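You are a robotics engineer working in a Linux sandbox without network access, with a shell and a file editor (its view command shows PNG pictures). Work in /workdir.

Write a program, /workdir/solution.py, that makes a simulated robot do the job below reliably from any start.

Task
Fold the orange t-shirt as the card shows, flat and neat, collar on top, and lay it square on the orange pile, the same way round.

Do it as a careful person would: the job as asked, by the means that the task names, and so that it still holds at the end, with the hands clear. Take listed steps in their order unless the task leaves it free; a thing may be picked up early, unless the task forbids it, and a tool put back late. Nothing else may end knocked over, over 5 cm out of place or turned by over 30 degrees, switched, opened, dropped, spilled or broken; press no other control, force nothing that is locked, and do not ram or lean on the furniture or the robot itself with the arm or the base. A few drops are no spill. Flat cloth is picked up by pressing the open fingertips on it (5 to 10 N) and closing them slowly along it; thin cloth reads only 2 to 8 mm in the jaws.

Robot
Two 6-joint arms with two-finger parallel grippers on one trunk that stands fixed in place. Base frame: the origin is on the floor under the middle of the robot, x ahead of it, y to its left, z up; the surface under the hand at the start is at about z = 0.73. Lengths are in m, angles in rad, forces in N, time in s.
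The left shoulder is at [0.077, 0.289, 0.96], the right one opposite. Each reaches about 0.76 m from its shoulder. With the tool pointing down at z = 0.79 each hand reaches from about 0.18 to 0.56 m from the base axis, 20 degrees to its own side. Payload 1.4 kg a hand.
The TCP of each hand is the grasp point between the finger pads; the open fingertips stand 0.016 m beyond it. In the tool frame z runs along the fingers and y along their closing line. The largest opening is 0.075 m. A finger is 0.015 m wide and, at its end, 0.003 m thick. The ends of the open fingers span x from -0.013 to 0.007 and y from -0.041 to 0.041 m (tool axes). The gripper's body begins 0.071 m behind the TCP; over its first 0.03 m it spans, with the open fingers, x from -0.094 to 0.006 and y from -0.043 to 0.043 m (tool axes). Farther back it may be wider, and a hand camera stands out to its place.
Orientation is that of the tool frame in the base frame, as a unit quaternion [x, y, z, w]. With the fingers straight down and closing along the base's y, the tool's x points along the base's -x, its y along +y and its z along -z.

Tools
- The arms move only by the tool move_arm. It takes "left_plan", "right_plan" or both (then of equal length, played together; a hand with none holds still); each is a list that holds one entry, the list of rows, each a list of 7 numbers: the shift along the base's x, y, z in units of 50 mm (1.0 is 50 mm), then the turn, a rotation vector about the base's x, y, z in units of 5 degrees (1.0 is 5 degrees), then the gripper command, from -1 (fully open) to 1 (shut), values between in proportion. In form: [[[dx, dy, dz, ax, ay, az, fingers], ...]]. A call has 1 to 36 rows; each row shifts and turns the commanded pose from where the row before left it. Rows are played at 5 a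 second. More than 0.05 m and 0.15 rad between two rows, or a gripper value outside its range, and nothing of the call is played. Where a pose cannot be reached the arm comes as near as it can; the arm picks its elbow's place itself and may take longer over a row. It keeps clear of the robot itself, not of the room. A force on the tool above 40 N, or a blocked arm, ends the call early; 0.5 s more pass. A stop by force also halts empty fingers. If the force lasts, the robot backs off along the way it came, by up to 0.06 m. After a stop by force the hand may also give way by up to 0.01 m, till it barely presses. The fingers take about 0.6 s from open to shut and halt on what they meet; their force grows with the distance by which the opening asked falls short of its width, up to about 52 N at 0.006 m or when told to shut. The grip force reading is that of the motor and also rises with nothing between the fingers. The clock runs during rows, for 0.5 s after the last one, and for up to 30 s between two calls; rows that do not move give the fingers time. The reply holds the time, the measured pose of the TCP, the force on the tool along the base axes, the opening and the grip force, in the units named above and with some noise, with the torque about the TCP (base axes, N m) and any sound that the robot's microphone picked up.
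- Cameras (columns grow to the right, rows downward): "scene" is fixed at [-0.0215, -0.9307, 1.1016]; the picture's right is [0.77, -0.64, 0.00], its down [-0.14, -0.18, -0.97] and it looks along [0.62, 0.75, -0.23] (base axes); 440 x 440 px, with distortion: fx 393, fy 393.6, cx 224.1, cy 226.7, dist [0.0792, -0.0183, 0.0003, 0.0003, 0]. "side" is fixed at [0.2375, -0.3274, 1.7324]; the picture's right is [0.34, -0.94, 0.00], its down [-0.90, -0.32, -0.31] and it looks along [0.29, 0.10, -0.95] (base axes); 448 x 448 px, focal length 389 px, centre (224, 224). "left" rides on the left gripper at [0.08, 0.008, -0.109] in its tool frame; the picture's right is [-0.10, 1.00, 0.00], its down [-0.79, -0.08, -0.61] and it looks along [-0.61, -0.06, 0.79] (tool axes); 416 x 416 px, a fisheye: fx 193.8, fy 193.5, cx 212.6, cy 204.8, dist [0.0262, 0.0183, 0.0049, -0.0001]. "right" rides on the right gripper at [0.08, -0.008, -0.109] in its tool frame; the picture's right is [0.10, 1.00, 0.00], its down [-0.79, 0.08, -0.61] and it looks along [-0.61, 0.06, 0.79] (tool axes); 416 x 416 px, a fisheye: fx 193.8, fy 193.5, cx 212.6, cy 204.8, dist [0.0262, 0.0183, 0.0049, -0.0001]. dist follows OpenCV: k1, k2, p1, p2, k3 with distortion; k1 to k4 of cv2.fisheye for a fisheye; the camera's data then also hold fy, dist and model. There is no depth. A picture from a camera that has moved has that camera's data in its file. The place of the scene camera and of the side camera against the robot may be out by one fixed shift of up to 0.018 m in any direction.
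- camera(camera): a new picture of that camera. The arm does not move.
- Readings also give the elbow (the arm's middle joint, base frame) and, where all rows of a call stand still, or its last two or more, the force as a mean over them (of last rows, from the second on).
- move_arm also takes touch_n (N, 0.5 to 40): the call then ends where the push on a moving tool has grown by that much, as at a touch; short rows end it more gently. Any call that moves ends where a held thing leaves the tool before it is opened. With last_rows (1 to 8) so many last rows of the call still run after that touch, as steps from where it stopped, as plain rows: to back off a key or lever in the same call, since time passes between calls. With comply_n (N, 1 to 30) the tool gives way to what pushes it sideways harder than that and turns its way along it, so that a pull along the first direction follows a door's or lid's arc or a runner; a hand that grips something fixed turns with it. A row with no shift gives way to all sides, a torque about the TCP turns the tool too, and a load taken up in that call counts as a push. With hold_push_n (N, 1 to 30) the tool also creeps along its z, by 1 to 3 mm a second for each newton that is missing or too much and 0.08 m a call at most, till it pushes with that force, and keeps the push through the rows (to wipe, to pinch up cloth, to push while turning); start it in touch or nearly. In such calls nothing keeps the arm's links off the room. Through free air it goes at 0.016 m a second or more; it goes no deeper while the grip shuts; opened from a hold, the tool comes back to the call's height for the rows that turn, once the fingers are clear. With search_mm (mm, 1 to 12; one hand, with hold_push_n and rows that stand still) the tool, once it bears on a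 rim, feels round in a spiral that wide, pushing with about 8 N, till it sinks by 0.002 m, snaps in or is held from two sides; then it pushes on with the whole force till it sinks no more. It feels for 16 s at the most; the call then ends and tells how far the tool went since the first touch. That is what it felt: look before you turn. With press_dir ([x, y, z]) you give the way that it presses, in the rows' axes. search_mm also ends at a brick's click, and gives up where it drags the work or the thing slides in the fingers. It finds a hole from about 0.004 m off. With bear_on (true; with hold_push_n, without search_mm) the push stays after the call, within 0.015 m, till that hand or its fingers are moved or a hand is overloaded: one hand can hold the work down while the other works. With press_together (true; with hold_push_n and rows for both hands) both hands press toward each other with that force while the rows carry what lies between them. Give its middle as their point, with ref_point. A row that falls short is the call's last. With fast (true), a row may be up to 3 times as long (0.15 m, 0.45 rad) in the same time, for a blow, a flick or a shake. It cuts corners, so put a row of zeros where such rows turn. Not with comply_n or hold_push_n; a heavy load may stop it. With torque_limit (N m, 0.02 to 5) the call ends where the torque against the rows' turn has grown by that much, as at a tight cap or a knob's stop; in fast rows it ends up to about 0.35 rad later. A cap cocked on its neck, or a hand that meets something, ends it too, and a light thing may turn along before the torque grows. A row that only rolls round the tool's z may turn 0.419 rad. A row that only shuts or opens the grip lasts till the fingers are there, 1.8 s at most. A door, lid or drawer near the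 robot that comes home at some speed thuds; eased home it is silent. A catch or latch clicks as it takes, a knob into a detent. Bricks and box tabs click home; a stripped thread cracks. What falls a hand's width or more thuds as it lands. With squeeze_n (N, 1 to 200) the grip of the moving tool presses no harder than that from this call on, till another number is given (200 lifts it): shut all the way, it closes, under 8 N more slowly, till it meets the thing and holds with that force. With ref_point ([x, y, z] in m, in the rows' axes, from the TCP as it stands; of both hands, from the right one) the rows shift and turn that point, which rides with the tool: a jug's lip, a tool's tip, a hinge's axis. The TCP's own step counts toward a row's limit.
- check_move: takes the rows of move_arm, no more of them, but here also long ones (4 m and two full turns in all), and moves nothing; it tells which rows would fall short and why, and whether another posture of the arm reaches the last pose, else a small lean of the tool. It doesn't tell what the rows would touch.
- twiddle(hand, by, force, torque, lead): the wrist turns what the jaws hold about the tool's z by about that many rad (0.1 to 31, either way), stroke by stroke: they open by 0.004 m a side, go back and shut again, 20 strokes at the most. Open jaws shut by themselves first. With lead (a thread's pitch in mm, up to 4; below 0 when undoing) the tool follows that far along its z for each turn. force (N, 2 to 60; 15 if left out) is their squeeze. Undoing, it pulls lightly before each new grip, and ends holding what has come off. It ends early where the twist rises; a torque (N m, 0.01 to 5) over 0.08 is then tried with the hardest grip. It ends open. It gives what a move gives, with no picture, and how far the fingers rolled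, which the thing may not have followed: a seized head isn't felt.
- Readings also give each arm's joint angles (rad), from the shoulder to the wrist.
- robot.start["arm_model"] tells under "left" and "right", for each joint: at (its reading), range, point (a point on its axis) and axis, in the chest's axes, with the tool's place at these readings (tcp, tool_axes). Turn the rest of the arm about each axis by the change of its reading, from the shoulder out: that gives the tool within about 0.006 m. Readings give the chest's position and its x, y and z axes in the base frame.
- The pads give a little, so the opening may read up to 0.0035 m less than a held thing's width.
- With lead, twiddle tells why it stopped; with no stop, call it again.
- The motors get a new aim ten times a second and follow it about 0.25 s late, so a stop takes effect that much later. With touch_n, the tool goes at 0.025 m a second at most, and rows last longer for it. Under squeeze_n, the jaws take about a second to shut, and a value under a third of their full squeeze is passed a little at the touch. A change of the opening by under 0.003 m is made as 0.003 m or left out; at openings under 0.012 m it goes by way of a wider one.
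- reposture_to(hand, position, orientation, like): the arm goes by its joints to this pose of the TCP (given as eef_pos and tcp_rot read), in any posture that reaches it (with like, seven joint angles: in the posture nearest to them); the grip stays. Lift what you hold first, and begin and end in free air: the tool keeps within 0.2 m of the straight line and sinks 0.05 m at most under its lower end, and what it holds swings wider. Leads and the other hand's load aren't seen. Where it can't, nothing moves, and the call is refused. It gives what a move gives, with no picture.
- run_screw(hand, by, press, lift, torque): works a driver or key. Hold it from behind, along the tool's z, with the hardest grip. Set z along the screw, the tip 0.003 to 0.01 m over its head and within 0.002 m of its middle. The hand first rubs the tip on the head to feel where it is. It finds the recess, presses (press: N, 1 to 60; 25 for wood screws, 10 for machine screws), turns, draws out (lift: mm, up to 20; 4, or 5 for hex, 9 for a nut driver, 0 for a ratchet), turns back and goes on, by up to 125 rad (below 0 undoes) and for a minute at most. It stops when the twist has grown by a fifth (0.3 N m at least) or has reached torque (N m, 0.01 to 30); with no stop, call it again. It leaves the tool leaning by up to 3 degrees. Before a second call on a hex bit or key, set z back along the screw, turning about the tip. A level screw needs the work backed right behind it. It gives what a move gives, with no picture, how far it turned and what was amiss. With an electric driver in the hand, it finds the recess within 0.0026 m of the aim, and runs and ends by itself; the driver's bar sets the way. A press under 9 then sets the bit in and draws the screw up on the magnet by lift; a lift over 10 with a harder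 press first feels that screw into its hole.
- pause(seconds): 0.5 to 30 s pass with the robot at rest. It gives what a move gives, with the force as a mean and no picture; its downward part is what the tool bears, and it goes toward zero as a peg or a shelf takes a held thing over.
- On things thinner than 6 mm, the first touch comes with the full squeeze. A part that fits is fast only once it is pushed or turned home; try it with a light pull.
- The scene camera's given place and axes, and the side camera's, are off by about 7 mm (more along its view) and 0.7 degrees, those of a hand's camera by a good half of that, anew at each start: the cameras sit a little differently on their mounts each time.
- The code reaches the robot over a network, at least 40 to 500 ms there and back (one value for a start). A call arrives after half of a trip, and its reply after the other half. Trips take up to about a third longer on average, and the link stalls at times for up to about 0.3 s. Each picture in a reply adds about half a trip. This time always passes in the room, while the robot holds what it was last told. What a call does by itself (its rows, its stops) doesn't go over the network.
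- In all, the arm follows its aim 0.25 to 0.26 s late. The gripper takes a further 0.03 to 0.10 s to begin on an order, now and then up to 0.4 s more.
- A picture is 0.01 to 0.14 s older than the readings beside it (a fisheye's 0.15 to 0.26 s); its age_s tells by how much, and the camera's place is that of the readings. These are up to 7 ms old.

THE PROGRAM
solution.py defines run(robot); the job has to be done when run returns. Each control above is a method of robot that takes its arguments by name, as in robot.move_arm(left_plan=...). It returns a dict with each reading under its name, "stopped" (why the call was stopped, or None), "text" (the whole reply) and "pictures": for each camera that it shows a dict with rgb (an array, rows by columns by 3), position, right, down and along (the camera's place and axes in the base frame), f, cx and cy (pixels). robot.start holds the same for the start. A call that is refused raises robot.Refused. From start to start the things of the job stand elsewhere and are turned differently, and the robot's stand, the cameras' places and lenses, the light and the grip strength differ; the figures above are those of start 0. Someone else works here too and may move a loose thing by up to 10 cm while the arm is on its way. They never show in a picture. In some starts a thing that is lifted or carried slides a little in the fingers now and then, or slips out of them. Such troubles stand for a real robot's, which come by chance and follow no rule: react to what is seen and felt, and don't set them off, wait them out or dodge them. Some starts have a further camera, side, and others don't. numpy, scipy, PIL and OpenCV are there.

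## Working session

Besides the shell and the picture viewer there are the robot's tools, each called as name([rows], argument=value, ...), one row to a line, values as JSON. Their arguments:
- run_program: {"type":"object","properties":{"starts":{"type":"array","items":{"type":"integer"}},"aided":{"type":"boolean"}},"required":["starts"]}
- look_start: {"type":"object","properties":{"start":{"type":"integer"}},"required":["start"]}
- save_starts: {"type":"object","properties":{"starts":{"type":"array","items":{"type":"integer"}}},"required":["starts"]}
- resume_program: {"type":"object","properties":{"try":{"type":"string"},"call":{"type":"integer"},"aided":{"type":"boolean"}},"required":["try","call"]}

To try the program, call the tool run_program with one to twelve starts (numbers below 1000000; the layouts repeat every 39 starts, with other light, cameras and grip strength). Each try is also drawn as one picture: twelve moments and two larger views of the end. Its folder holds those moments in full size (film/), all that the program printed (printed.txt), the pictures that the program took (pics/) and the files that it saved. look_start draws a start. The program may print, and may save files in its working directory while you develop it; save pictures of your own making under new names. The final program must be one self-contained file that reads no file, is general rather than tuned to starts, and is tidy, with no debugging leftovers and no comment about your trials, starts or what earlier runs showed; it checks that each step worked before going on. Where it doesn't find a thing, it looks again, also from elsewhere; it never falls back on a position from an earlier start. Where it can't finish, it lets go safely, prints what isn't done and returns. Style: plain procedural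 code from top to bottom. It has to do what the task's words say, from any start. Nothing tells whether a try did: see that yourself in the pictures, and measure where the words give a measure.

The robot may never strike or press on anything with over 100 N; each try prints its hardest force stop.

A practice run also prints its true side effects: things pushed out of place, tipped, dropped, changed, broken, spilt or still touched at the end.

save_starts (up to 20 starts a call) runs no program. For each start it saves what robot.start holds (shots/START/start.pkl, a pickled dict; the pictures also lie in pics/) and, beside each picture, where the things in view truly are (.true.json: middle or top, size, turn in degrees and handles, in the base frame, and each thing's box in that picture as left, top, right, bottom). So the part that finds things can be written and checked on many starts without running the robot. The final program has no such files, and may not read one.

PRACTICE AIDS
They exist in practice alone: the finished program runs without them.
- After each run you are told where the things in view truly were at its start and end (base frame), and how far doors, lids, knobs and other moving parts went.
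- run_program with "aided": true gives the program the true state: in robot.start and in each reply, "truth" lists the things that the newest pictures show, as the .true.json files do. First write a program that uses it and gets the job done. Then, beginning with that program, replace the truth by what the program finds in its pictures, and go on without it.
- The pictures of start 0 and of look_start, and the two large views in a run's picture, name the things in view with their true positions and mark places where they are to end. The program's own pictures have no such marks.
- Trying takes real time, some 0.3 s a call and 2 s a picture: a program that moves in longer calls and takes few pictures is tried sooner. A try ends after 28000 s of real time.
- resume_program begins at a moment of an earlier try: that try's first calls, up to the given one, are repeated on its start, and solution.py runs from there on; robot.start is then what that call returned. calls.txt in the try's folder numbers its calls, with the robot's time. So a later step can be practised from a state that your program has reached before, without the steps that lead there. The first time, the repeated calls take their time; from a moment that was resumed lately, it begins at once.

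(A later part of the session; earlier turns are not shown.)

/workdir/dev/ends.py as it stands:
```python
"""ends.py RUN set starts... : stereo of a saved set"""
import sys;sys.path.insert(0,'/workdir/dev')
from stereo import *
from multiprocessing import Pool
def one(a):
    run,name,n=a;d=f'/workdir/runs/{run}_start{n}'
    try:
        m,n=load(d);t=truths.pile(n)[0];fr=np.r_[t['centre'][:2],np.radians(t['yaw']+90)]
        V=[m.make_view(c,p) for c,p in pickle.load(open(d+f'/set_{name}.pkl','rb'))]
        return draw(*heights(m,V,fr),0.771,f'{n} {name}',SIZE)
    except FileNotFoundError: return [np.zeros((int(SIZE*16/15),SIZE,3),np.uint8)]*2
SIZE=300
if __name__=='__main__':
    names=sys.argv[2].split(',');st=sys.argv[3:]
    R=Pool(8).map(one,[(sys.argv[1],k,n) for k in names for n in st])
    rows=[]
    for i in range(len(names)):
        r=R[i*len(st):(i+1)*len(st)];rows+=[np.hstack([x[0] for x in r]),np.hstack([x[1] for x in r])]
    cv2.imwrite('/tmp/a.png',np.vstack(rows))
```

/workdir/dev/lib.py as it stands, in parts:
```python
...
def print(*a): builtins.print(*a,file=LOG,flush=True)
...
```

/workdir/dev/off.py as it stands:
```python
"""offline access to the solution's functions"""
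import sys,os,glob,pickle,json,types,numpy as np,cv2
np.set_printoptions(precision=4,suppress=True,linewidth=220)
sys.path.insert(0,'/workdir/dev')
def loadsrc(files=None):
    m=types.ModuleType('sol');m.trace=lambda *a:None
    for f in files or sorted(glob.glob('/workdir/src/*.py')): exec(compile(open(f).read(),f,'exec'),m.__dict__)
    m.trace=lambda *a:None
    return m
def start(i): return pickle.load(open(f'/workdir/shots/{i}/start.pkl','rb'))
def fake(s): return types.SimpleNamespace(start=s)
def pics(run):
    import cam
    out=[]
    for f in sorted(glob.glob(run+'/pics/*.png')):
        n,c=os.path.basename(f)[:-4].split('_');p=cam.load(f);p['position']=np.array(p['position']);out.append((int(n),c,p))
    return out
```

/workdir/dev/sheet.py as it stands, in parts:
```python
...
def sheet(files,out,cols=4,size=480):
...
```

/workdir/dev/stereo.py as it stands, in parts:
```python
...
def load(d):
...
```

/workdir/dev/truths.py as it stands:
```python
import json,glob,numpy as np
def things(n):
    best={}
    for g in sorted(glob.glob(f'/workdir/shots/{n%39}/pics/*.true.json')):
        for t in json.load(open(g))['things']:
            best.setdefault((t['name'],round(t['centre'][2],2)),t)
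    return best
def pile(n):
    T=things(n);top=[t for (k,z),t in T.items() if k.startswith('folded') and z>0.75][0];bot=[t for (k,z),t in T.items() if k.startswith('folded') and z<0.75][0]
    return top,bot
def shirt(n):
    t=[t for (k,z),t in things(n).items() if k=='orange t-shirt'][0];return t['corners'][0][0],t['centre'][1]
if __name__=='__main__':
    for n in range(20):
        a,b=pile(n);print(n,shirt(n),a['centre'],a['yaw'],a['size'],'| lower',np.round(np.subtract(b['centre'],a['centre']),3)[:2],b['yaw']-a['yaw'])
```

```bash
cd /workdir && cat > dev/sh.sh <<'EOF'
#!/bin/bash
# sh.sh run name out [cols size]   (ordered by layout order)
cd /workdir; python3 dev/sheet.py ${4:-4} ${5:-450} $(for d in $(python3 dev/order.py $1); do ls $d/v*_$2.jpg 2>/dev/null | tail -1; done); cp /tmp/s.png /tmp/$3.png
EOF
cat > dev/order.py <<'EOF'
import sys,glob
O=[9,12,14,8,15,19,0,10,3,11,1,16]
def runs(r):
    key=lambda d:(lambda n:(O.index(n%39) if n%39 in O else 20+n%39,n))(int(d.split('start')[1]))
    return sorted(glob.glob('/workdir/runs/%s_start*'%r),key=key)
if __name__=='__main__': print(*runs(sys.argv[1]))
EOF
cat dev/sheet.py; bash dev/sh.sh 022 flipped a 4 400; bash dev/sh.sh 022 packet b 4 400
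```

```text
import sys,cv2,numpy as np,os,re
def sheet(files,out,cols=4,size=480):
    ims=[]
    for f in files:
        im=cv2.imread(f);s=size/im.shape[1];im=cv2.resize(im,None,fx=s,fy=s,interpolation=cv2.INTER_CUBIC if s>1 else cv2.INTER_AREA)[:,:size]
        m=re.search(r'start(\d+)',f);t=(m.group(1)+':' if m else '')+os.path.basename(f)[:-4]
        cv2.putText(im,t,(25,30),0,0.55,(0,0,0),4);cv2.putText(im,t,(25,30),0,0.55,(0,255,255),1);ims.append(im)
    rows=[]
    for i in range(0,len(ims),cols):
        r=ims[i:i+cols];H=max(x.shape[0] for x in r);c=np.zeros((H,size*cols,3),np.uint8)
        for k,x in enumerate(r): c[:x.shape[0],k*size:k*size+x.shape[1]]=x
        rows.append(c)
    cv2.imwrite(out,np.vstack(rows))
if __name__=='__main__':
    sheet(sys.argv[3:],'/tmp/s.png',int(sys.argv[1]),int(sys.argv[2]))
```

View /tmp/a.png

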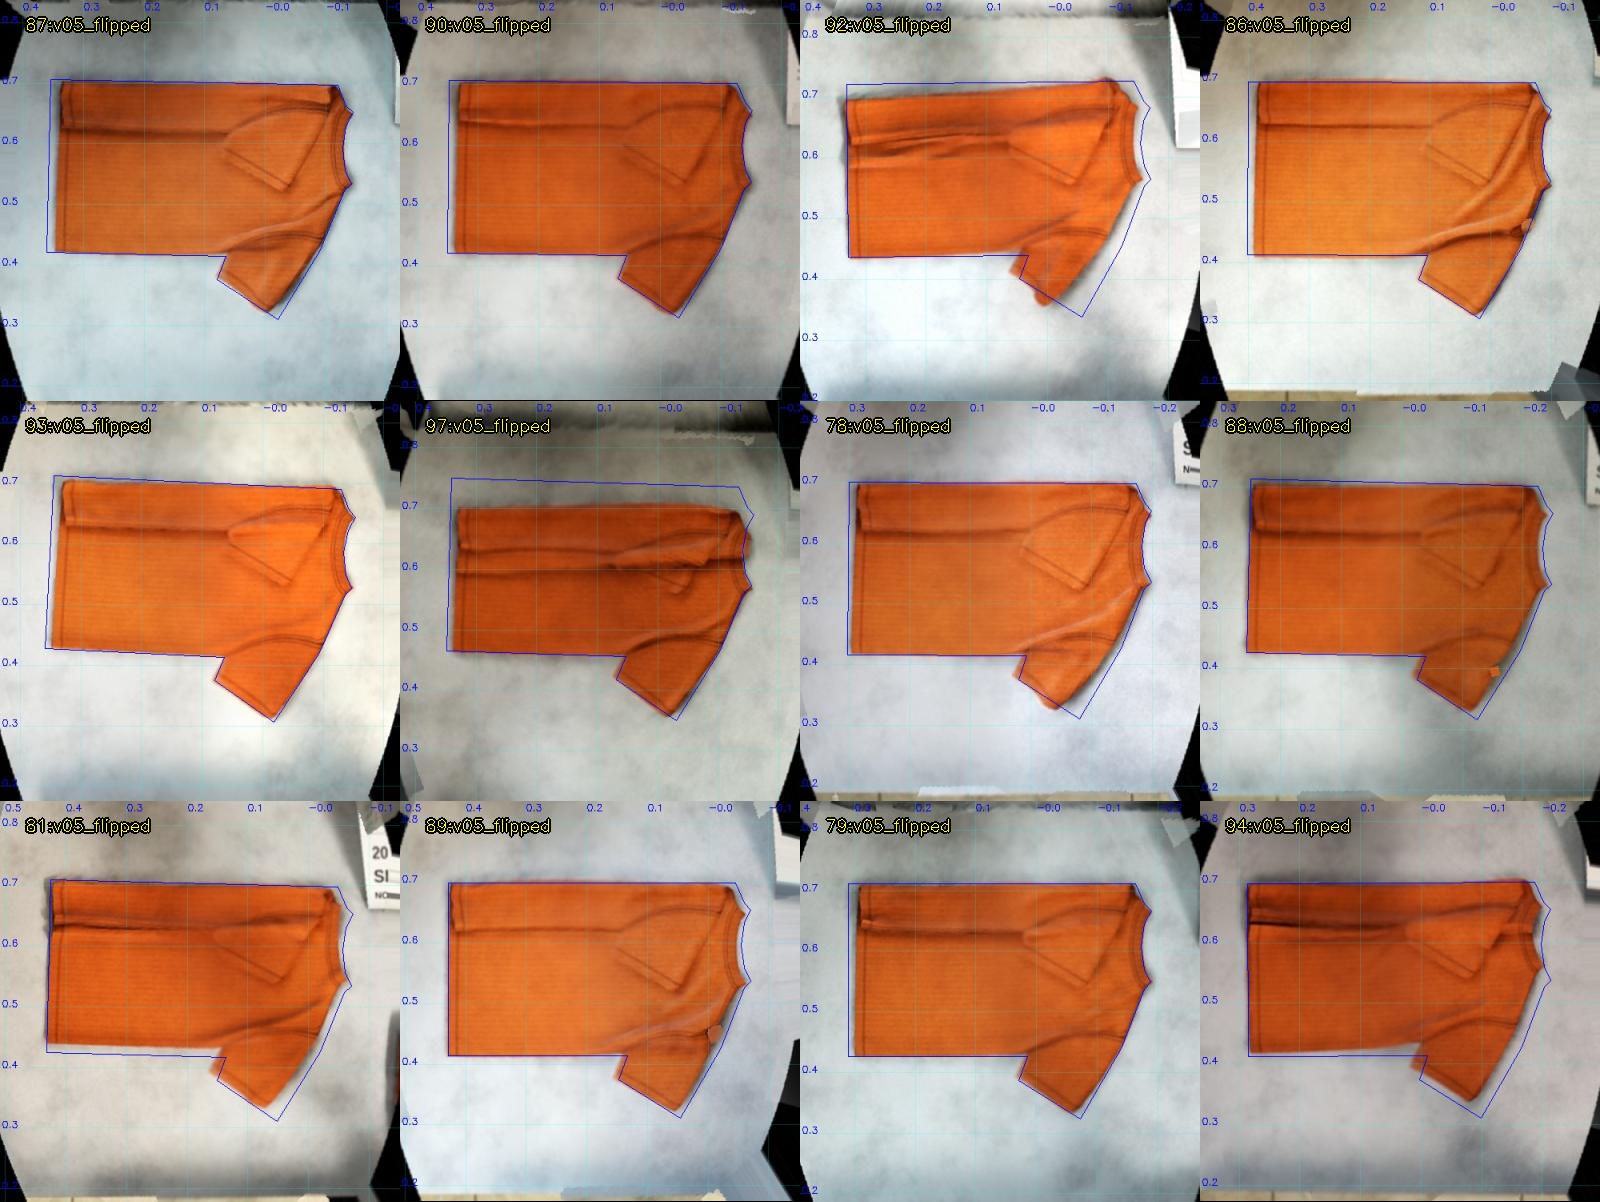

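View /tmp/b.png

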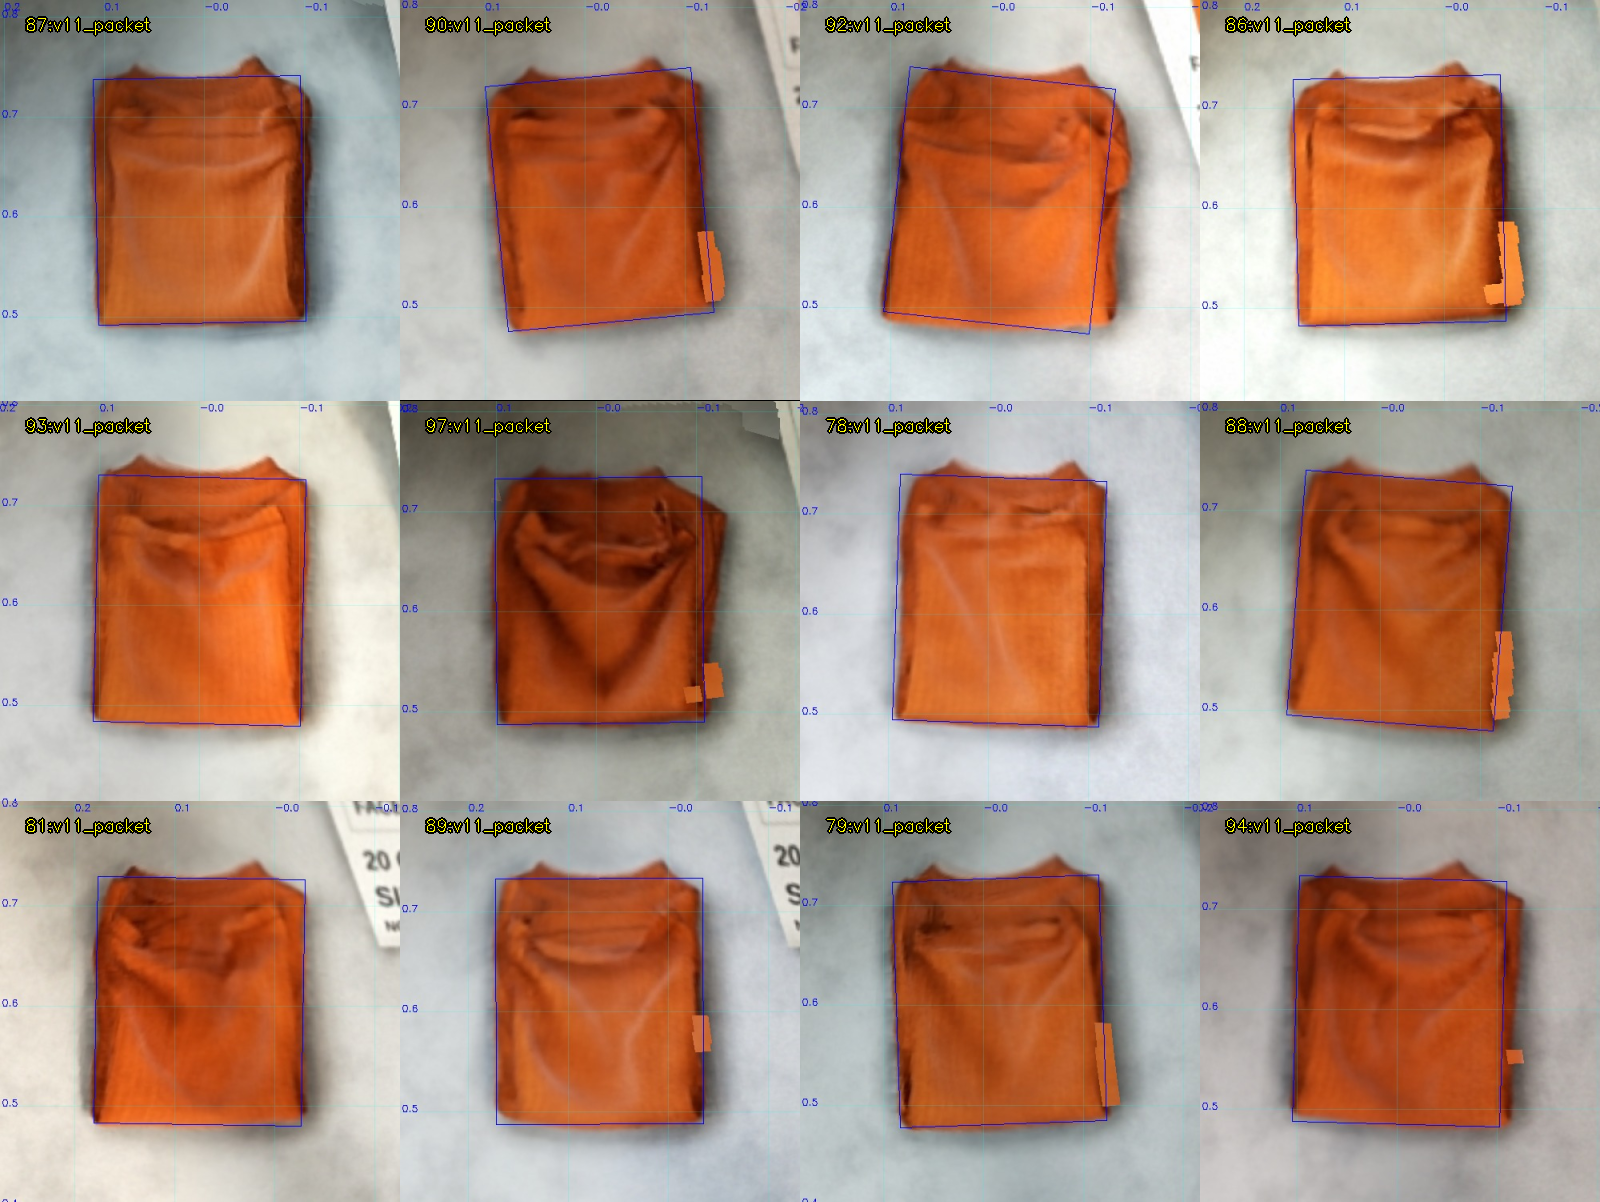

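```bash
cd /workdir && bash dev/sh.sh 022 strip c 4 400; bash dev/sh.sh 022 round d 4 400; grep -A6 "STEP turn_over" runs/022_start94/log.txt | cut -c1-220 | head -5; grep -B5 "AGAIN" runs/022_start94/log.txt | cut -c1-220 | head -24; cat dev/stereo.py
```

```text
STEP turn_over_onto_pile
  t=166.1 w=948 l [0.3853 0.131  0.9721] err[0 2 2] F[ 4 -3  2] w0.0749 g0 r [ 0.3822 -0.2523  0.9701] err[-3 -1  0] F[-4 -1 -2] w0.0749 g0 
  spot [ 0.39   -0.05    0.4538] cover 0.88
SEE round guess [ 0.3851 -0.061   0.1047] found [ 0.3878 -0.0565  0.4123]
   truth {'centre': [0.393, -0.04, 0.74], 'corners': [[0.319, -0.186, 0.74], [0.534, -0.094, 0.738], [0.455, 0.096, 0.744], [0.244, 0.008, 0.734]], 'top_z': 0.771, 'own_corners': [[0.287, -0.033, 0.742], [0.317, -0.109, 
  t=179.1 w=967 r [ 0.3221 -0.1602  0.927 ] err[-5 -2 -3] F[0 1 1] w0.0749 g0 
  t=181.8 w=970 l [ 0.2637 -0.0194  0.8126] err[-4  3 -4] F[-1  4  1] w0.0659 g0 r [ 0.3241 -0.1575  0.8138] err[-3  0 -3] F[0 1 2] w0.0667 g0 
AGREE turn_over_onto_pile 0.993
  t=183.2 w=975 l [ 0.2679 -0.0218  0.7918] err[ 0  0 42] F[0 0 2] w0.0659 g0 r [ 0.3183 -0.1587  0.7712] err[-9 -1 21] F[0 0 1] w0.0667 g0  left hand out of reach, approached as far as the arm can: row 2 (row 2: the arm
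  t=184.1 w=983 l [ 0.2685 -0.0234  0.7927] err[ 1 -1 43] F[0 1 2] w0.0659 g0 r [ 0.3228 -0.1585  0.7683] err[-4 -1 18] F[1 0 1] w0.0667 g0  left hand out of reach, approached as far as the arm can: row 1 (row 1: the arm
AGAIN turn_over_onto_pile a hand did not get to the cloth
--
  t=203.8 w=1017 r [ 0.3242 -0.1526  0.9509] err[-2  0 21] F[1 0 1] w0.0725 g0 
  t=206.7 w=1020 l [ 0.2649 -0.022   0.8062] err[ -4   3 -11] F[-2  4  1] w0.0659 g0 r [ 0.3229 -0.1524  0.8353] err[-3  1 18] F[-1  0  2] w0.0667 g0 
AGREE turn_over_onto_pile 0.989
  t=207.9 w=1025 l [ 0.2666 -0.0218  0.791 ] err[-2  4 41] F[0 0 3] w0.0659 g0 r [ 0.3179 -0.1542  0.8219] err[-8 -1 72] F[-1  2  1] w0.0667 g0  left hand out of reach, approached as far as the arm can: row 1 (row 1: the
  t=208.7 w=1026 l [ 0.2674 -0.0244  0.7925] err[-1  1 42] F[-1  0  2] w0.0659 g0 r [ 0.3154 -0.1547  0.8411] err[-11  -2  91] F[ 0 -1 -1] w0.0667 g0  left hand out of reach, approached as far as the arm can: row 1 (row 
AGAIN turn_over_onto_pile a hand did not get to the cloth
--
  t=228.7 w=1051 r [ 0.3175 -0.1546  0.9234] err[-3 -7 -7] F[-1  0  0] w0.0749 g0 
  t=229.9 w=1052 l [0.2575 0.1137 0.8213] err[ -7 142   4] F[-3  6 16] w0.0749 g0 r [ 0.3187 -0.1513  0.9101] err[-1 -4 93] F[0 0 2] w0.0749 g0  left hand out of reach, approached as far as the arm can: row 3 (row 3: the
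AGREE turn_over_onto_pile 0.992
  t=231.7 w=1056 l [0.2602 0.1154 0.8216] err[ -4 143  72] F[-3  5 18] w0.0659 g0 r [ 0.3174 -0.1522  0.9334] err[ -3  -5 183] F[-3  0 -2] w0.0655 g0  left hand out of reach, approached as far as the arm can: row 1 (row 
  t=232.6 w=1057 l [0.2602 0.1154 0.8216] err[ -4 143  72] F[-3  4 18] w0.0659 g0 r [ 0.3247 -0.15    0.9682] err[  5  -2 218] F[-2 -1 -1] w0.0655 g0  left hand out of reach, approached as far as the arm can: row 1 (row 
AGAIN turn_over_onto_pile a hand did not get to the cloth
"""height map of the packet from the last hand views of a run"""
import sys,re;sys.path.insert(0,'/workdir/dev')
from off import *
import truths
def load(d):
    n=int(d.split('start')[1]);m=loadsrc()
    st=start(n%39) if not os.path.exists(f'/workdir/shots/{n}') else start(n)
    m.begin(fake(st))
    if os.path.exists(d+'/state.pkl'):
        s=pickle.load(open(d+'/state.pkl','rb'));m.S.error=s['error'];m.S.mount=s['mount'];m.S.base=s['base'];m.S.middle=s['middle']
    else:
        l=[l for l in open(d+'/log.txt') if l.startswith('survey')][-1];A=[np.array(x.split(),float) for x in re.findall(r'\[([^\]]*)\]',l)]
        m.S.error={'left':A[-2],'right':A[-1]}
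    return m,n
def heights(m,V,frame,res=0.002,zs=np.arange(0.726,0.85,0.002),r=(0.16,0.15),win=3.0):
    uv=m.grid(-r[0],r[0],-r[1],r[1],res)[::-1,::-1];xy=m.placed(frame,uv.reshape(-1,2)).reshape(uv.shape)
    G=[]
    for v in V:
        g=np.log(v.picture['rgb'].astype(np.float32)+12);G.append(g)
    C=[];COL=[]
    for z in zs:
        P=np.concatenate([xy,np.full(xy.shape[:2]+(1,),z)],-1)
        I=np.array([m.sample(v,g,P) for v,g in zip(V,G)]);ok=np.array([m.sample(v,v.hidden.astype(np.float32),P)<0.1 for v in V])
        I0=I;I=np.array([i-0.85*cv2.GaussianBlur(i,(0,0),8) for i in I])
        w=ok[...,None].astype(np.float32);n=w.sum(0);mu=(I*w).sum(0)/np.maximum(n,1)
        dv=(np.minimum(np.abs(I-mu),0.15)*w).sum(0).mean(-1)/np.maximum(n[...,0]-0.7,0.3);dv[n[...,0]<2]=0.05
        C.append(cv2.GaussianBlur(dv.astype(np.float32),(0,0),win/2));COL.append(np.exp((I0*w).sum(0)/np.maximum(n,1))-12)
    C=np.array(C).transpose(1,2,0);A=np.zeros_like(C);p1,p2=0.002,0.05;k=np.arange(len(zs));pen=np.minimum(p1*np.abs(k[:,None]-k[None])**1.3,p2).astype(np.float32)
    for tr in(0,1):
        for fl in(1,-1):
            c=(C.transpose(1,0,2) if tr else C)[::fl];L=c.copy()
            for i in range(1,len(c)): prev=L[i-1]-L[i-1].min(-1,keepdims=True);L[i]=c[i]+(prev[:,:,None]+pen).min(1)
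            L=L[::fl];A+=L.transpose(1,0,2) if tr else L
    K=A.argmin(-1);col=np.take_along_axis(np.array(COL),K[None,...,None],0)[0]
    return uv,cv2.medianBlur(zs[K].astype(np.float32),3),np.clip(col,0,255).astype(np.uint8)
def draw(uv,Z,col,z0,label,size=450):
    h=cv2.applyColorMap(np.clip((Z-z0)/0.06*255,0,255).astype(np.uint8),cv2.COLORMAP_TURBO);out=[]
    for im in(col[...,::-1],h):
        s=size/im.shape[1];im=cv2.resize(im,None,fx=s,fy=s,interpolation=cv2.INTER_CUBIC);res=(uv[0,0,0]-uv[1,0,0])/s
        px=lambda u,v:(int((uv[0,0,1]-v)/res+s/2),int((uv[0,0,0]-u)/res+s/2))
        cv2.rectangle(im,px(0.122,0.1075),px(-0.122,-0.1075),(255,255,255),1);out.append(im)
    cv2.putText(out[0],label,(5,18),0,0.55,(0,0,0),4);cv2.putText(out[0],label,(5,18),0,0.55,(0,255,255),1);return out
if __name__=='__main__':
    ims=[]
    for n in sys.argv[3:]:
        d=f'/workdir/runs/{sys.argv[1]}_start{n}';m,n=load(d);t=truths.pile(n)[0];fr=np.r_[t['centre'][:2],np.radians(t['yaw']+90)]
        V=[m.make_view(c,p) for k,c,p in pics(d) if c in m.HANDS][-int(sys.argv[2]):]
        ims.append(np.vstack(draw(*heights(m,V,fr),0.771,str(n))))
    cv2.imwrite('/tmp/a.png',np.hstack(ims))
```

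```bash
cd /workdir && python3 - <<'EOF'
import pickle
R=pickle.load(open('runs/022_start94/rec.pkl','rb'))
for a,r in R:
    if r['time']>182 and r['time']<184: print(r['text'][:900]); print(r['left_joint angles'],r['right_joint angles'])
EOF
sed -i 's/^    st=start(n%39) if not.*/    st=start(n%39)/' dev/stereo.py; sed -i 's/Pool(8)/Pool(2)/' dev/ends.py; time python3 dev/ends.py 022 end2 90 86 78 88 81 89
```

```text
time: 183.2
left_eef_pos: [0.2399, -0.0417, 0.8338]
left_tcp_rot: [0.513, 0.755, -0.176, 0.369]
left_force: [-0.3, 0.0, 2.0]
left_moment: [0.08, -0.03, 0.01]
left_grip_width: 0.0659
left_finger_force: 0.0
left_joint angles: [1.124, 0.202, 0.0, 2.475, -0.379, 1.634, -0.096]
left_elbow: [0.092, 0.2341, 1.219]
left hand out of reach, approached as far as the arm can: row 2 (row 2: the arm would meet the robot's body; short by 0.024 m and 0.035 rad)
right_eef_pos: [0.3222, -0.1563, 0.7821]
right_tcp_rot: [0.52, 0.842, 0.103, -0.099]
right_force: [-0.3, 0.2, 1.0]
right_moment: [-0.03, 0.05, -0.06]
right_grip_width: 0.0667
right_finger_force: 0.0
right_joint angles: [0.202, 0.456, 0.0, 2.231, 0.459, 1.283, 1.309]
right_elbow: [0.193, -0.2731, 1.1969]
left joints allow a turn about the tool's z of: [0.0, 0.0]
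right joints allow a turn about the tool's z of: [0.698, -3.491]
chest position: [0.0,
[1.124, 0.202, 0.0, 2.475, -0.379, 1.634, -0.096] [0.202, 0.456, 0.0, 2.231, 0.459, 1.283, 1.309]
real	0m6.667s
user	0m12.313s
sys	0m0.357s
```

View /tmp/a.png

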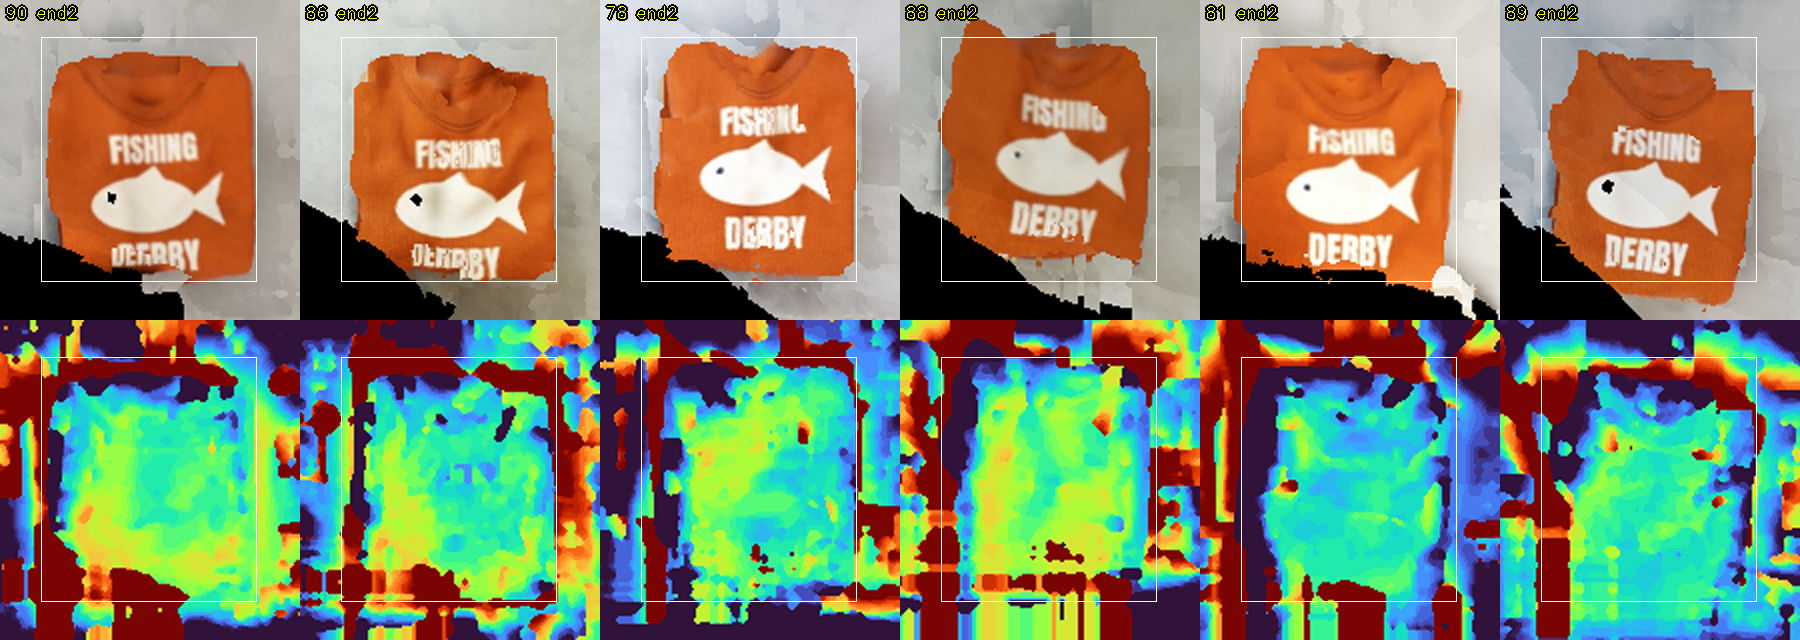

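View /tmp/d.png

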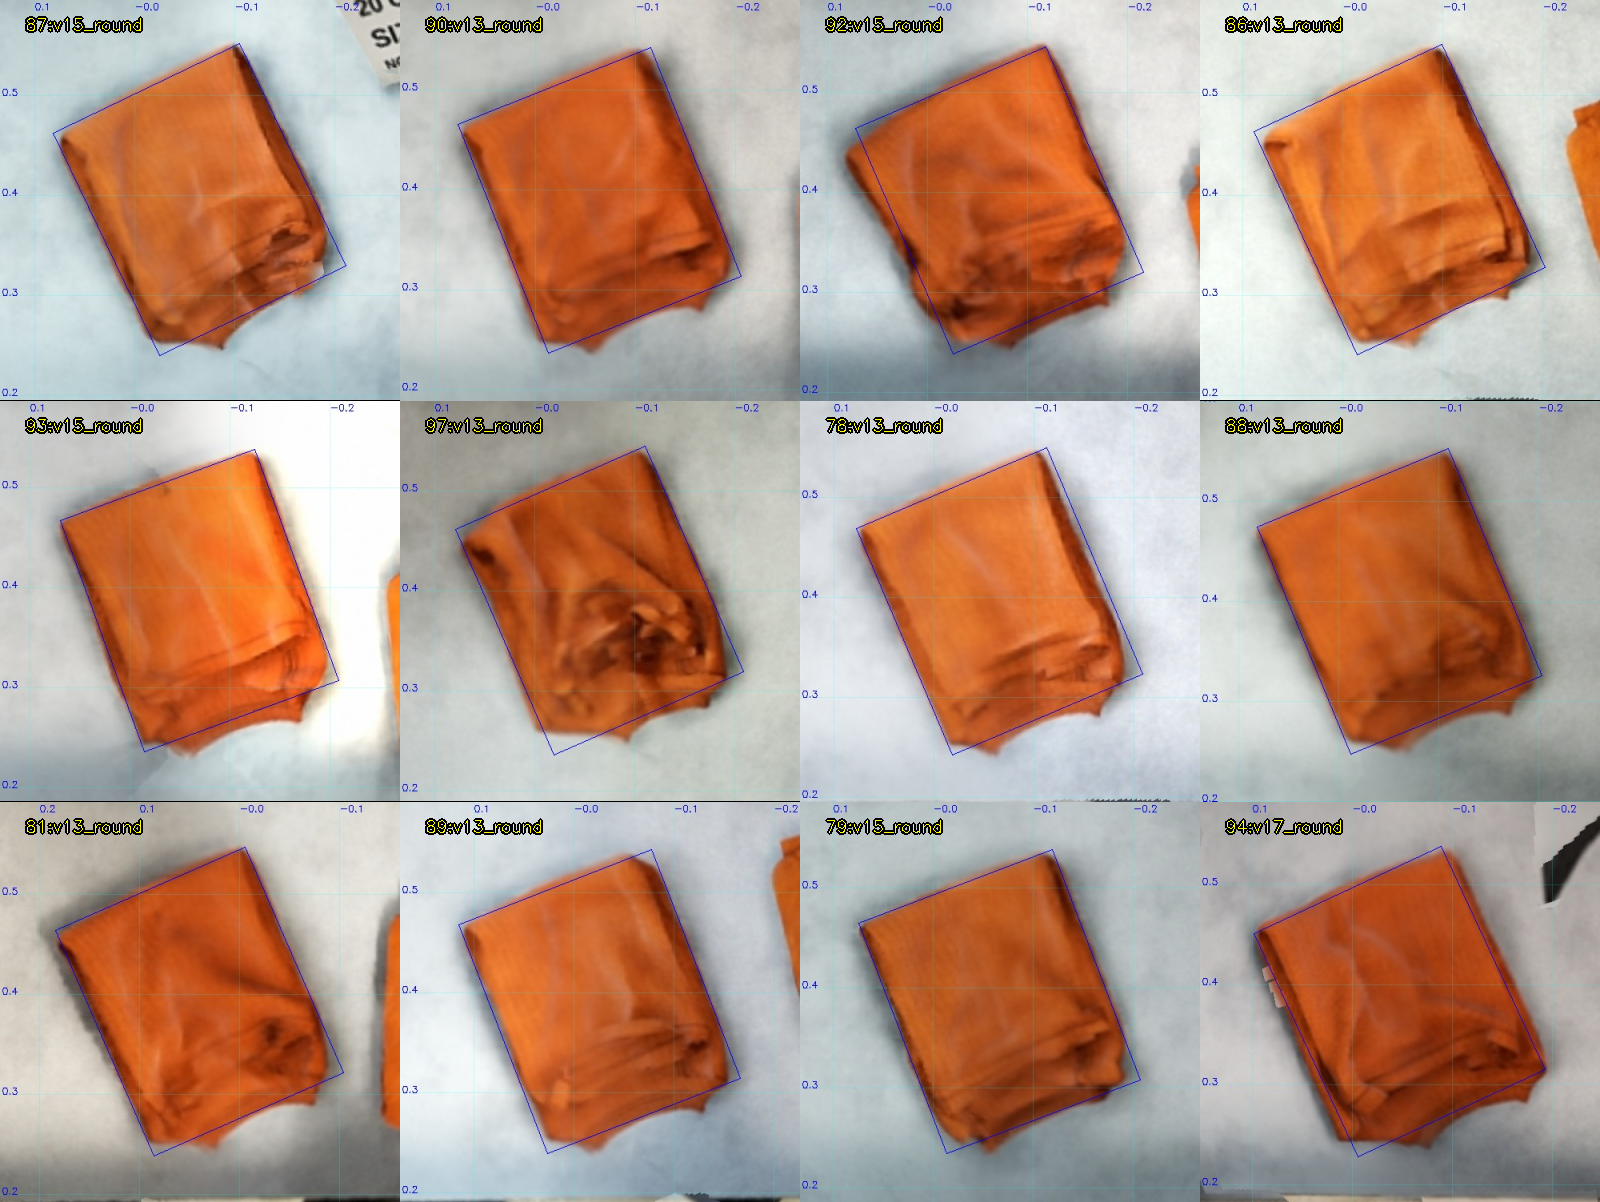

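```bash
cd /workdir && cat > dev/tl.py <<'EOF'
"""truth records of a run by snap name; car/lai/end in the pile's frame, others in the shirt's found frame"""
import sys,glob,re,ast,numpy as np
sys.path.insert(0,'/workdir/dev');import truths,order
np.set_printoptions(precision=3,suppress=True,linewidth=250)
def load(d):
    T={};pile=None;fr=None;L=open(d+'/log.txt').read().split('\n')
    for l in L:
        if l.startswith('SEE'): fr=np.array(re.findall(r'\[([^\]]*)\]',l)[1].split(),float)
        if l.startswith('   truth'): t=ast.literal_eval(l.split('truth',1)[1].strip());t['frame']=fr;T[t['snap']]=t
    for l in L:
        if l.startswith('   pile'):
            k=l.split()[1];c=ast.literal_eval(re.search(r'\[.*\]',l).group(0))
            if k in T: T[k]['pile']=np.r_[c[:2],np.radians(float(l.split()[-1])+90)]
    return T
def var(d): return ([l.strip()[4:] for l in open(d+'/log.txt') if l.startswith('VAR')]+[''])[0]
def local(f,P,z):
    a=f[2];P=np.atleast_2d(np.array(P,float));R=np.array([[np.cos(a),-np.sin(a)],[np.sin(a),np.cos(a)]])
    return np.round(np.c_[(P[:,:2]-f[:2])@R,P[:,2]-z]*1000).astype(int).tolist()
if __name__=='__main__':
    for d in order.runs(sys.argv[1]):
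        n=int(d.split('start')[1]);T=load(d);print(n,var(d))
        tp=truths.pile(n)[0];p0=np.r_[tp['centre'][:2],np.radians(tp['yaw']+90)]
        for k in sys.argv[2:]:
            t=T.get(k)
            if not t: continue
            on=k[:3] in('car','lai','end','mid');fr=t.get('pile',p0) if on else t['frame']
            f=lambda P:local(fr,P,0.771 if on else 0.73);s=lambda x:str(x).replace(' ','')
            print('   ',k,'corn',s([c[:2] for c in f(t['corners'])]),'own',s(f(t['own_corners'])),'neck',s(f(t['neck'])[0]),'top',t['top_z'],*(['pile moved',s(np.round((fr-p0)*[1e3,1e3,57.3]).astype(int).tolist())] if on else []))
EOF
grep "truth" runs/022_start90/log.txt | tail -1; python3 dev/tl.py 022 end0 end2; grep -h "SEE round" runs/014_start*/log.txt
```

```text
   truth {'centre': [0.299, -0.375, 0.783], 'corners': [[0.205, -0.476, 0.785], [0.417, -0.463, 0.787], [0.399, -0.265, 0.786], [0.2, -0.281, 0.776]], 'top_z': 0.803, 'own_corners': [[0.402, -0.334, 0.78], [0.387, -0.411, 0.779], [0.325, -0.321, 0.789], [0.333, -0.421, 0.781]], 'lies_open': 0.26, 'neck': [0.421, -0.362, 0.773], 'snap': 'end2'}
87 flip 0 drift 0 open 0.058 pat 0
    end0 corn [[-115,-114],[92,-103],[95,76],[-102,80]] own [[92,28,12],[72,-27,16],[-2,32,33],[5,-44,9]] neck [89,-16,40] top 0.821 pile moved [-24,-12,12]
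    end2 corn [[-122,-108],[86,-112],[94,82],[-99,85]] own [[90,32,10],[74,-30,16],[-1,37,23],[6,-45,9]] neck [100,-18,2] top 0.807 pile moved [-24,-12,12]
90 flip 1 drift 0 open 0.066 pat 0
    end0 corn [[-109,-105],[100,-89],[85,103],[-116,89]] own [[83,37,10],[67,-40,8],[7,51,23],[13,-50,10]] neck [106,8,2] top 0.813 pile moved [2,1,-1]
    end2 corn [[-114,-105],[98,-92],[80,106],[-119,90]] own [[83,37,9],[68,-40,8],[6,50,18],[14,-50,10]] neck [102,9,2] top 0.803 pile moved [2,1,-1]
92 flip 2 drift 0 open 0.058 pat 4
    end0 corn [[-48,-102],[110,-102],[47,184],[-137,147]] own [[47,175,-39],[58,155,-35],[11,28,20],[-10,131,1]] neck [112,-20,2] top 0.802 pile moved [7,6,-3]
    end2 corn [[-50,-103],[108,-103],[47,184],[-137,148]] own [[47,175,-39],[58,155,-35],[12,30,14],[-12,133,0]] neck [113,-19,2] top 0.796 pile moved [7,6,-3]
86 flip 0 drift 0.8 open 0.066 pat 4
    end0 corn [[-116,-115],[93,-92],[88,85],[-112,80]] own [[67,32,17],[77,-14,15],[7,51,22],[-10,-50,11]] neck [84,-8,18] top 0.82 pile moved [5,1,-2]
    end2 corn [[-117,-112],[89,-100],[85,88],[-104,91]] own [[66,34,17],[78,-14,15],[3,51,15],[-10,-50,10]] neck [89,-4,10] top 0.808 pile moved [5,1,-2]
93 flip 1 drift 0.8 open 0.058 pat 0
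    end0 corn [[-67,-105],[104,-93],[89,85],[-93,157]] own [[66,42,7],[-93,157,-33],[-1,32,1],[-13,48,1]] neck [98,6,2] top 0.824 pile moved [10,6,-5]
    end2 corn [[104,-93],[97,86],[-89,159],[-67,-104]] own [[64,45,5],[-89,159,-32],[1,33,1],[-12,48,1]] neck [103,3,2] top 0.815 pile moved [10,6,-5]
97 flip 2 drift 0.8 open 0.066 pat 0
    end0 corn [[92,-80],[96,103],[-100,113],[-128,-101]] own [[87,53,10],[51,-19,10],[-13,52,21],[-21,8,8]] neck [87,-14,17] top 0.824 pile moved [0,0,0]
    end2 corn [[95,-95],[94,105],[-103,113],[-127,-98]] own [[87,55,9],[52,-20,12],[-12,52,15],[-19,6,6]] neck [89,-15,9] top 0.805 pile moved [1,0,0]
78 flip 0 drift 0 open 0.058 pat 4
    end0 corn [[105,-86],[108,80],[-108,97],[-123,-102]] own [[80,10,20],[93,-26,19],[29,49,16],[39,25,17]] neck [102,-9,2] top 0.82 pile moved [0,0,0]
    end2 corn [[-118,-102],[111,-95],[114,83],[-100,97]] own [[85,11,19],[101,-27,8],[38,54,17],[46,24,11]] neck [105,-6,2] top 0.803 pile moved [0,0,0]
88 flip 1 drift 0 open 0.066 pat 4
    end0 corn [[-88,-95],[115,-78],[106,102],[-86,93]] own [[102,49,11],[87,-7,16],[2,39,41],[38,-29,13]] neck [103,-13,13] top 0.822 pile moved [0,0,0]
    end2 corn [[-98,-86],[112,-95],[133,82],[-79,105]] own [[107,45,9],[89,-13,13],[8,42,24],[39,-29,12]] neck [118,-22,1] top 0.809 pile moved [0,0,0]
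81 flip 2 drift 0 open 0.058 pat 0
    end0 corn [[71,-123],[90,96],[-103,105],[-135,-100]] own [[93,41,11],[79,-48,2],[9,59,19],[8,-44,10]] neck [105,-3,9] top 0.814 pile moved [1,0,-1]
    end2 corn [[70,-123],[92,99],[-109,108],[-138,-98]] own [[93,41,10],[79,-48,2],[10,59,17],[8,-44,10]] neck [104,-2,3] top 0.805 pile moved [1,0,-1]
89 flip 0 drift 0.8 open 0.066 pat 0
    end0 corn [[-141,-77],[85,-94],[104,83],[-115,117]] own [[87,45,8],[72,-34,5],[22,60,17],[11,-53,10]] neck [100,-5,2] top 0.808 pile moved [0,0,0]
    end2 corn [[-141,-75],[82,-99],[106,84],[-113,116]] own [[87,45,8],[71,-36,4],[21,62,15],[11,-53,10]] neck [101,-6,2] top 0.803 pile moved [0,0,0]
79 flip 1 drift 0.8 open 0.058 pat 4
    end0 corn [[-56,-85],[112,-89],[-4,238],[-129,118]] own [[33,200,-30],[74,151,-32],[5,23,9],[19,66,9]] neck [108,-2,6] top 0.82 pile moved [0,1,0]
    end2 corn [[-52,-86],[114,-92],[-4,239],[-107,136]] own [[33,200,-30],[72,148,-33],[12,23,9],[39,65,10]] neck [108,-1,6] top 0.815 pile moved [0,1,0]
94 flip 2 drift 0.8 open 0.066 pat 4
SEE round guess [ 0.5094 -0.048  -3.0369] found [ 0.5058 -0.0078 -2.694 ] cover 0.92
SEE round guess [ 0.5094 -0.048  -3.0369] found [ 0.5136 -0.0196 -2.7685] cover 0.88
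SEE round guess [ 0.5094 -0.048  -3.0369] found [ 0.5117 -0.0115 -2.7474] cover 0.91
SEE round guess [ 0.5094 -0.008  -3.0369] found [ 0.5116  0.0198 -2.7874] cover 0.91
SEE round guess [ 0.5094 -0.048  -3.0369] found [ 0.5084 -0.0169 -2.7202] cover 0.90
SEE round guess [ 0.5094 -0.048  -3.0369] found [ 0.5078 -0.0292 -2.7749] cover 0.91
SEE round guess [ 0.5094 -0.048  -3.0369] found [ 0.5047 -0.0171 -2.7505] cover 0.91
SEE round guess [ 0.5094 -0.048  -3.0369] found [ 0.5114 -0.0116 -2.711 ] cover 0.89
SEE round guess [ 0.5094 -0.048  -3.0369] found [ 0.5055 -0.0155 -2.7036] cover 0.90
SEE round guess [ 0.5094  0.062  -3.0369] found [ 0.5109  0.0972 -2.7357] cover 0.93
SEE round guess [ 0.5094 -0.038  -3.0369] found [ 0.5062 -0.0091 -2.7697] cover 0.83
SEE round guess [ 0.5094 -0.048  -3.0369] found [ 0.5051 -0.0128 -2.7355] cover 0.90
```

```bash
cd /workdir && for n in 87 93 92 86; do echo == $n; grep -E "^   pile|^PILE|AGAIN|stopped" runs/022_start$n/log.txt | cut -c1-250; done; grep -h "stopped\|force on" runs/022_start{97,89}/log.txt | cut -c1-300
```

```text
== 87
PILE [ 0.3877 -0.4142  0.214 ]
   pile flat [0.391, -0.419, 0.761] -77.0
   pile turned [0.391, -0.419, 0.761] -77.0
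   pile flipped [0.391, -0.419, 0.761] -77.0
   pile sides [0.391, -0.419, 0.761] -77.0
   pile strip [0.391, -0.419, 0.761] -77.0
   pile packet [0.391, -0.419, 0.761] -77.0
   pile round [0.367, -0.432, 0.761] -65.0
PILE [ 0.3666 -0.4321  0.4026]
AGAIN turn_over_onto_pile the fingers did not get hold of the cloth
   pile round [0.367, -0.432, 0.761] -65.0
PILE [ 0.3667 -0.4325  0.4016]
   pile carry [0.367, -0.432, 0.761] -65.0
   pile laid [0.367, -0.432, 0.761] -65.0
   pile end0 [0.367, -0.431, 0.761] -65.0
   pile end1 [0.367, -0.431, 0.761] -65.0
   pile end2 [0.367, -0.431, 0.761] -65.0
== 93
PILE [ 0.317  -0.371   0.0952]
   pile flat [0.317, -0.371, 0.761] -85.0
   pile turned [0.317, -0.371, 0.761] -85.0
   pile flipped [0.317, -0.371, 0.761] -85.0
   pile sides [0.317, -0.371, 0.761] -85.0
   pile strip [0.317, -0.371, 0.761] -85.0
   pile packet [0.317, -0.371, 0.761] -85.0
   pile round [0.317, -0.371, 0.761] -85.0
PILE [ 0.3142 -0.3718  0.0736]
AGAIN turn_over_onto_pile the fingers did not get hold of the cloth
   pile round [0.321, -0.368, 0.761] -87.0
PILE [ 0.3185 -0.3689  0.0334]
   pile carry [0.327, -0.365, 0.761] -90.0
   pile laid [0.327, -0.365, 0.761] -90.0
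   pile end0 [0.327, -0.365, 0.761] -90.0
   pile end1 [0.327, -0.365, 0.761] -90.0
   pile end2 [0.327, -0.365, 0.761] -90.0
== 92
PILE [ 0.3287 -0.3872  0.2493]
   pile flat [0.33, -0.386, 0.761] -75.0
   pile turned [0.33, -0.386, 0.761] -75.0
   pile flipped [0.33, -0.386, 0.761] -75.0
   pile sides [0.33, -0.386, 0.761] -75.0
   pile strip [0.33, -0.386, 0.761] -75.0
   pile packet [0.33, -0.386, 0.761] -75.0
   pile round [0.33, -0.386, 0.761] -75.0
PILE [ 0.3293 -0.3897  0.2397]
AGAIN turn_over_onto_pile the fingers did not get hold of the cloth
   pile round [0.333, -0.383, 0.761] -77.0
PILE [ 0.3319 -0.3866  0.208 ]
   pile carry [0.336, -0.38, 0.761] -78.0
   pile laid [0.337, -0.38, 0.761] -78.0
   pile end0 [0.337, -0.38, 0.761] -78.0
   pile end1 [0.337, -0.38, 0.761] -78.0
   pile end2 [0.337, -0.38, 0.761] -78.0
== 86
PILE [ 0.3907 -0.3488  0.2473]
   pile flat [0.394, -0.347, 0.761] -75.0
   pile turned [0.394, -0.347, 0.761] -75.0
   pile flipped [0.394, -0.347, 0.761] -75.0
   pile sides [0.394, -0.347, 0.761] -75.0
   pile strip [0.394, -0.347, 0.761] -75.0
   pile packet [0.394, -0.347, 0.761] -75.0
   pile round [0.394, -0.347, 0.761] -75.0
PILE [ 0.3896 -0.3516  0.2313]
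   pile carry [0.399, -0.346, 0.761] -77.0
   pile laid [0.399, -0.346, 0.761] -77.0
   pile end0 [0.399, -0.346, 0.761] -77.0
   pile end1 [0.399, -0.346, 0.761] -77.0
   pile end2 [0.399, -0.346, 0.761] -77.0
```

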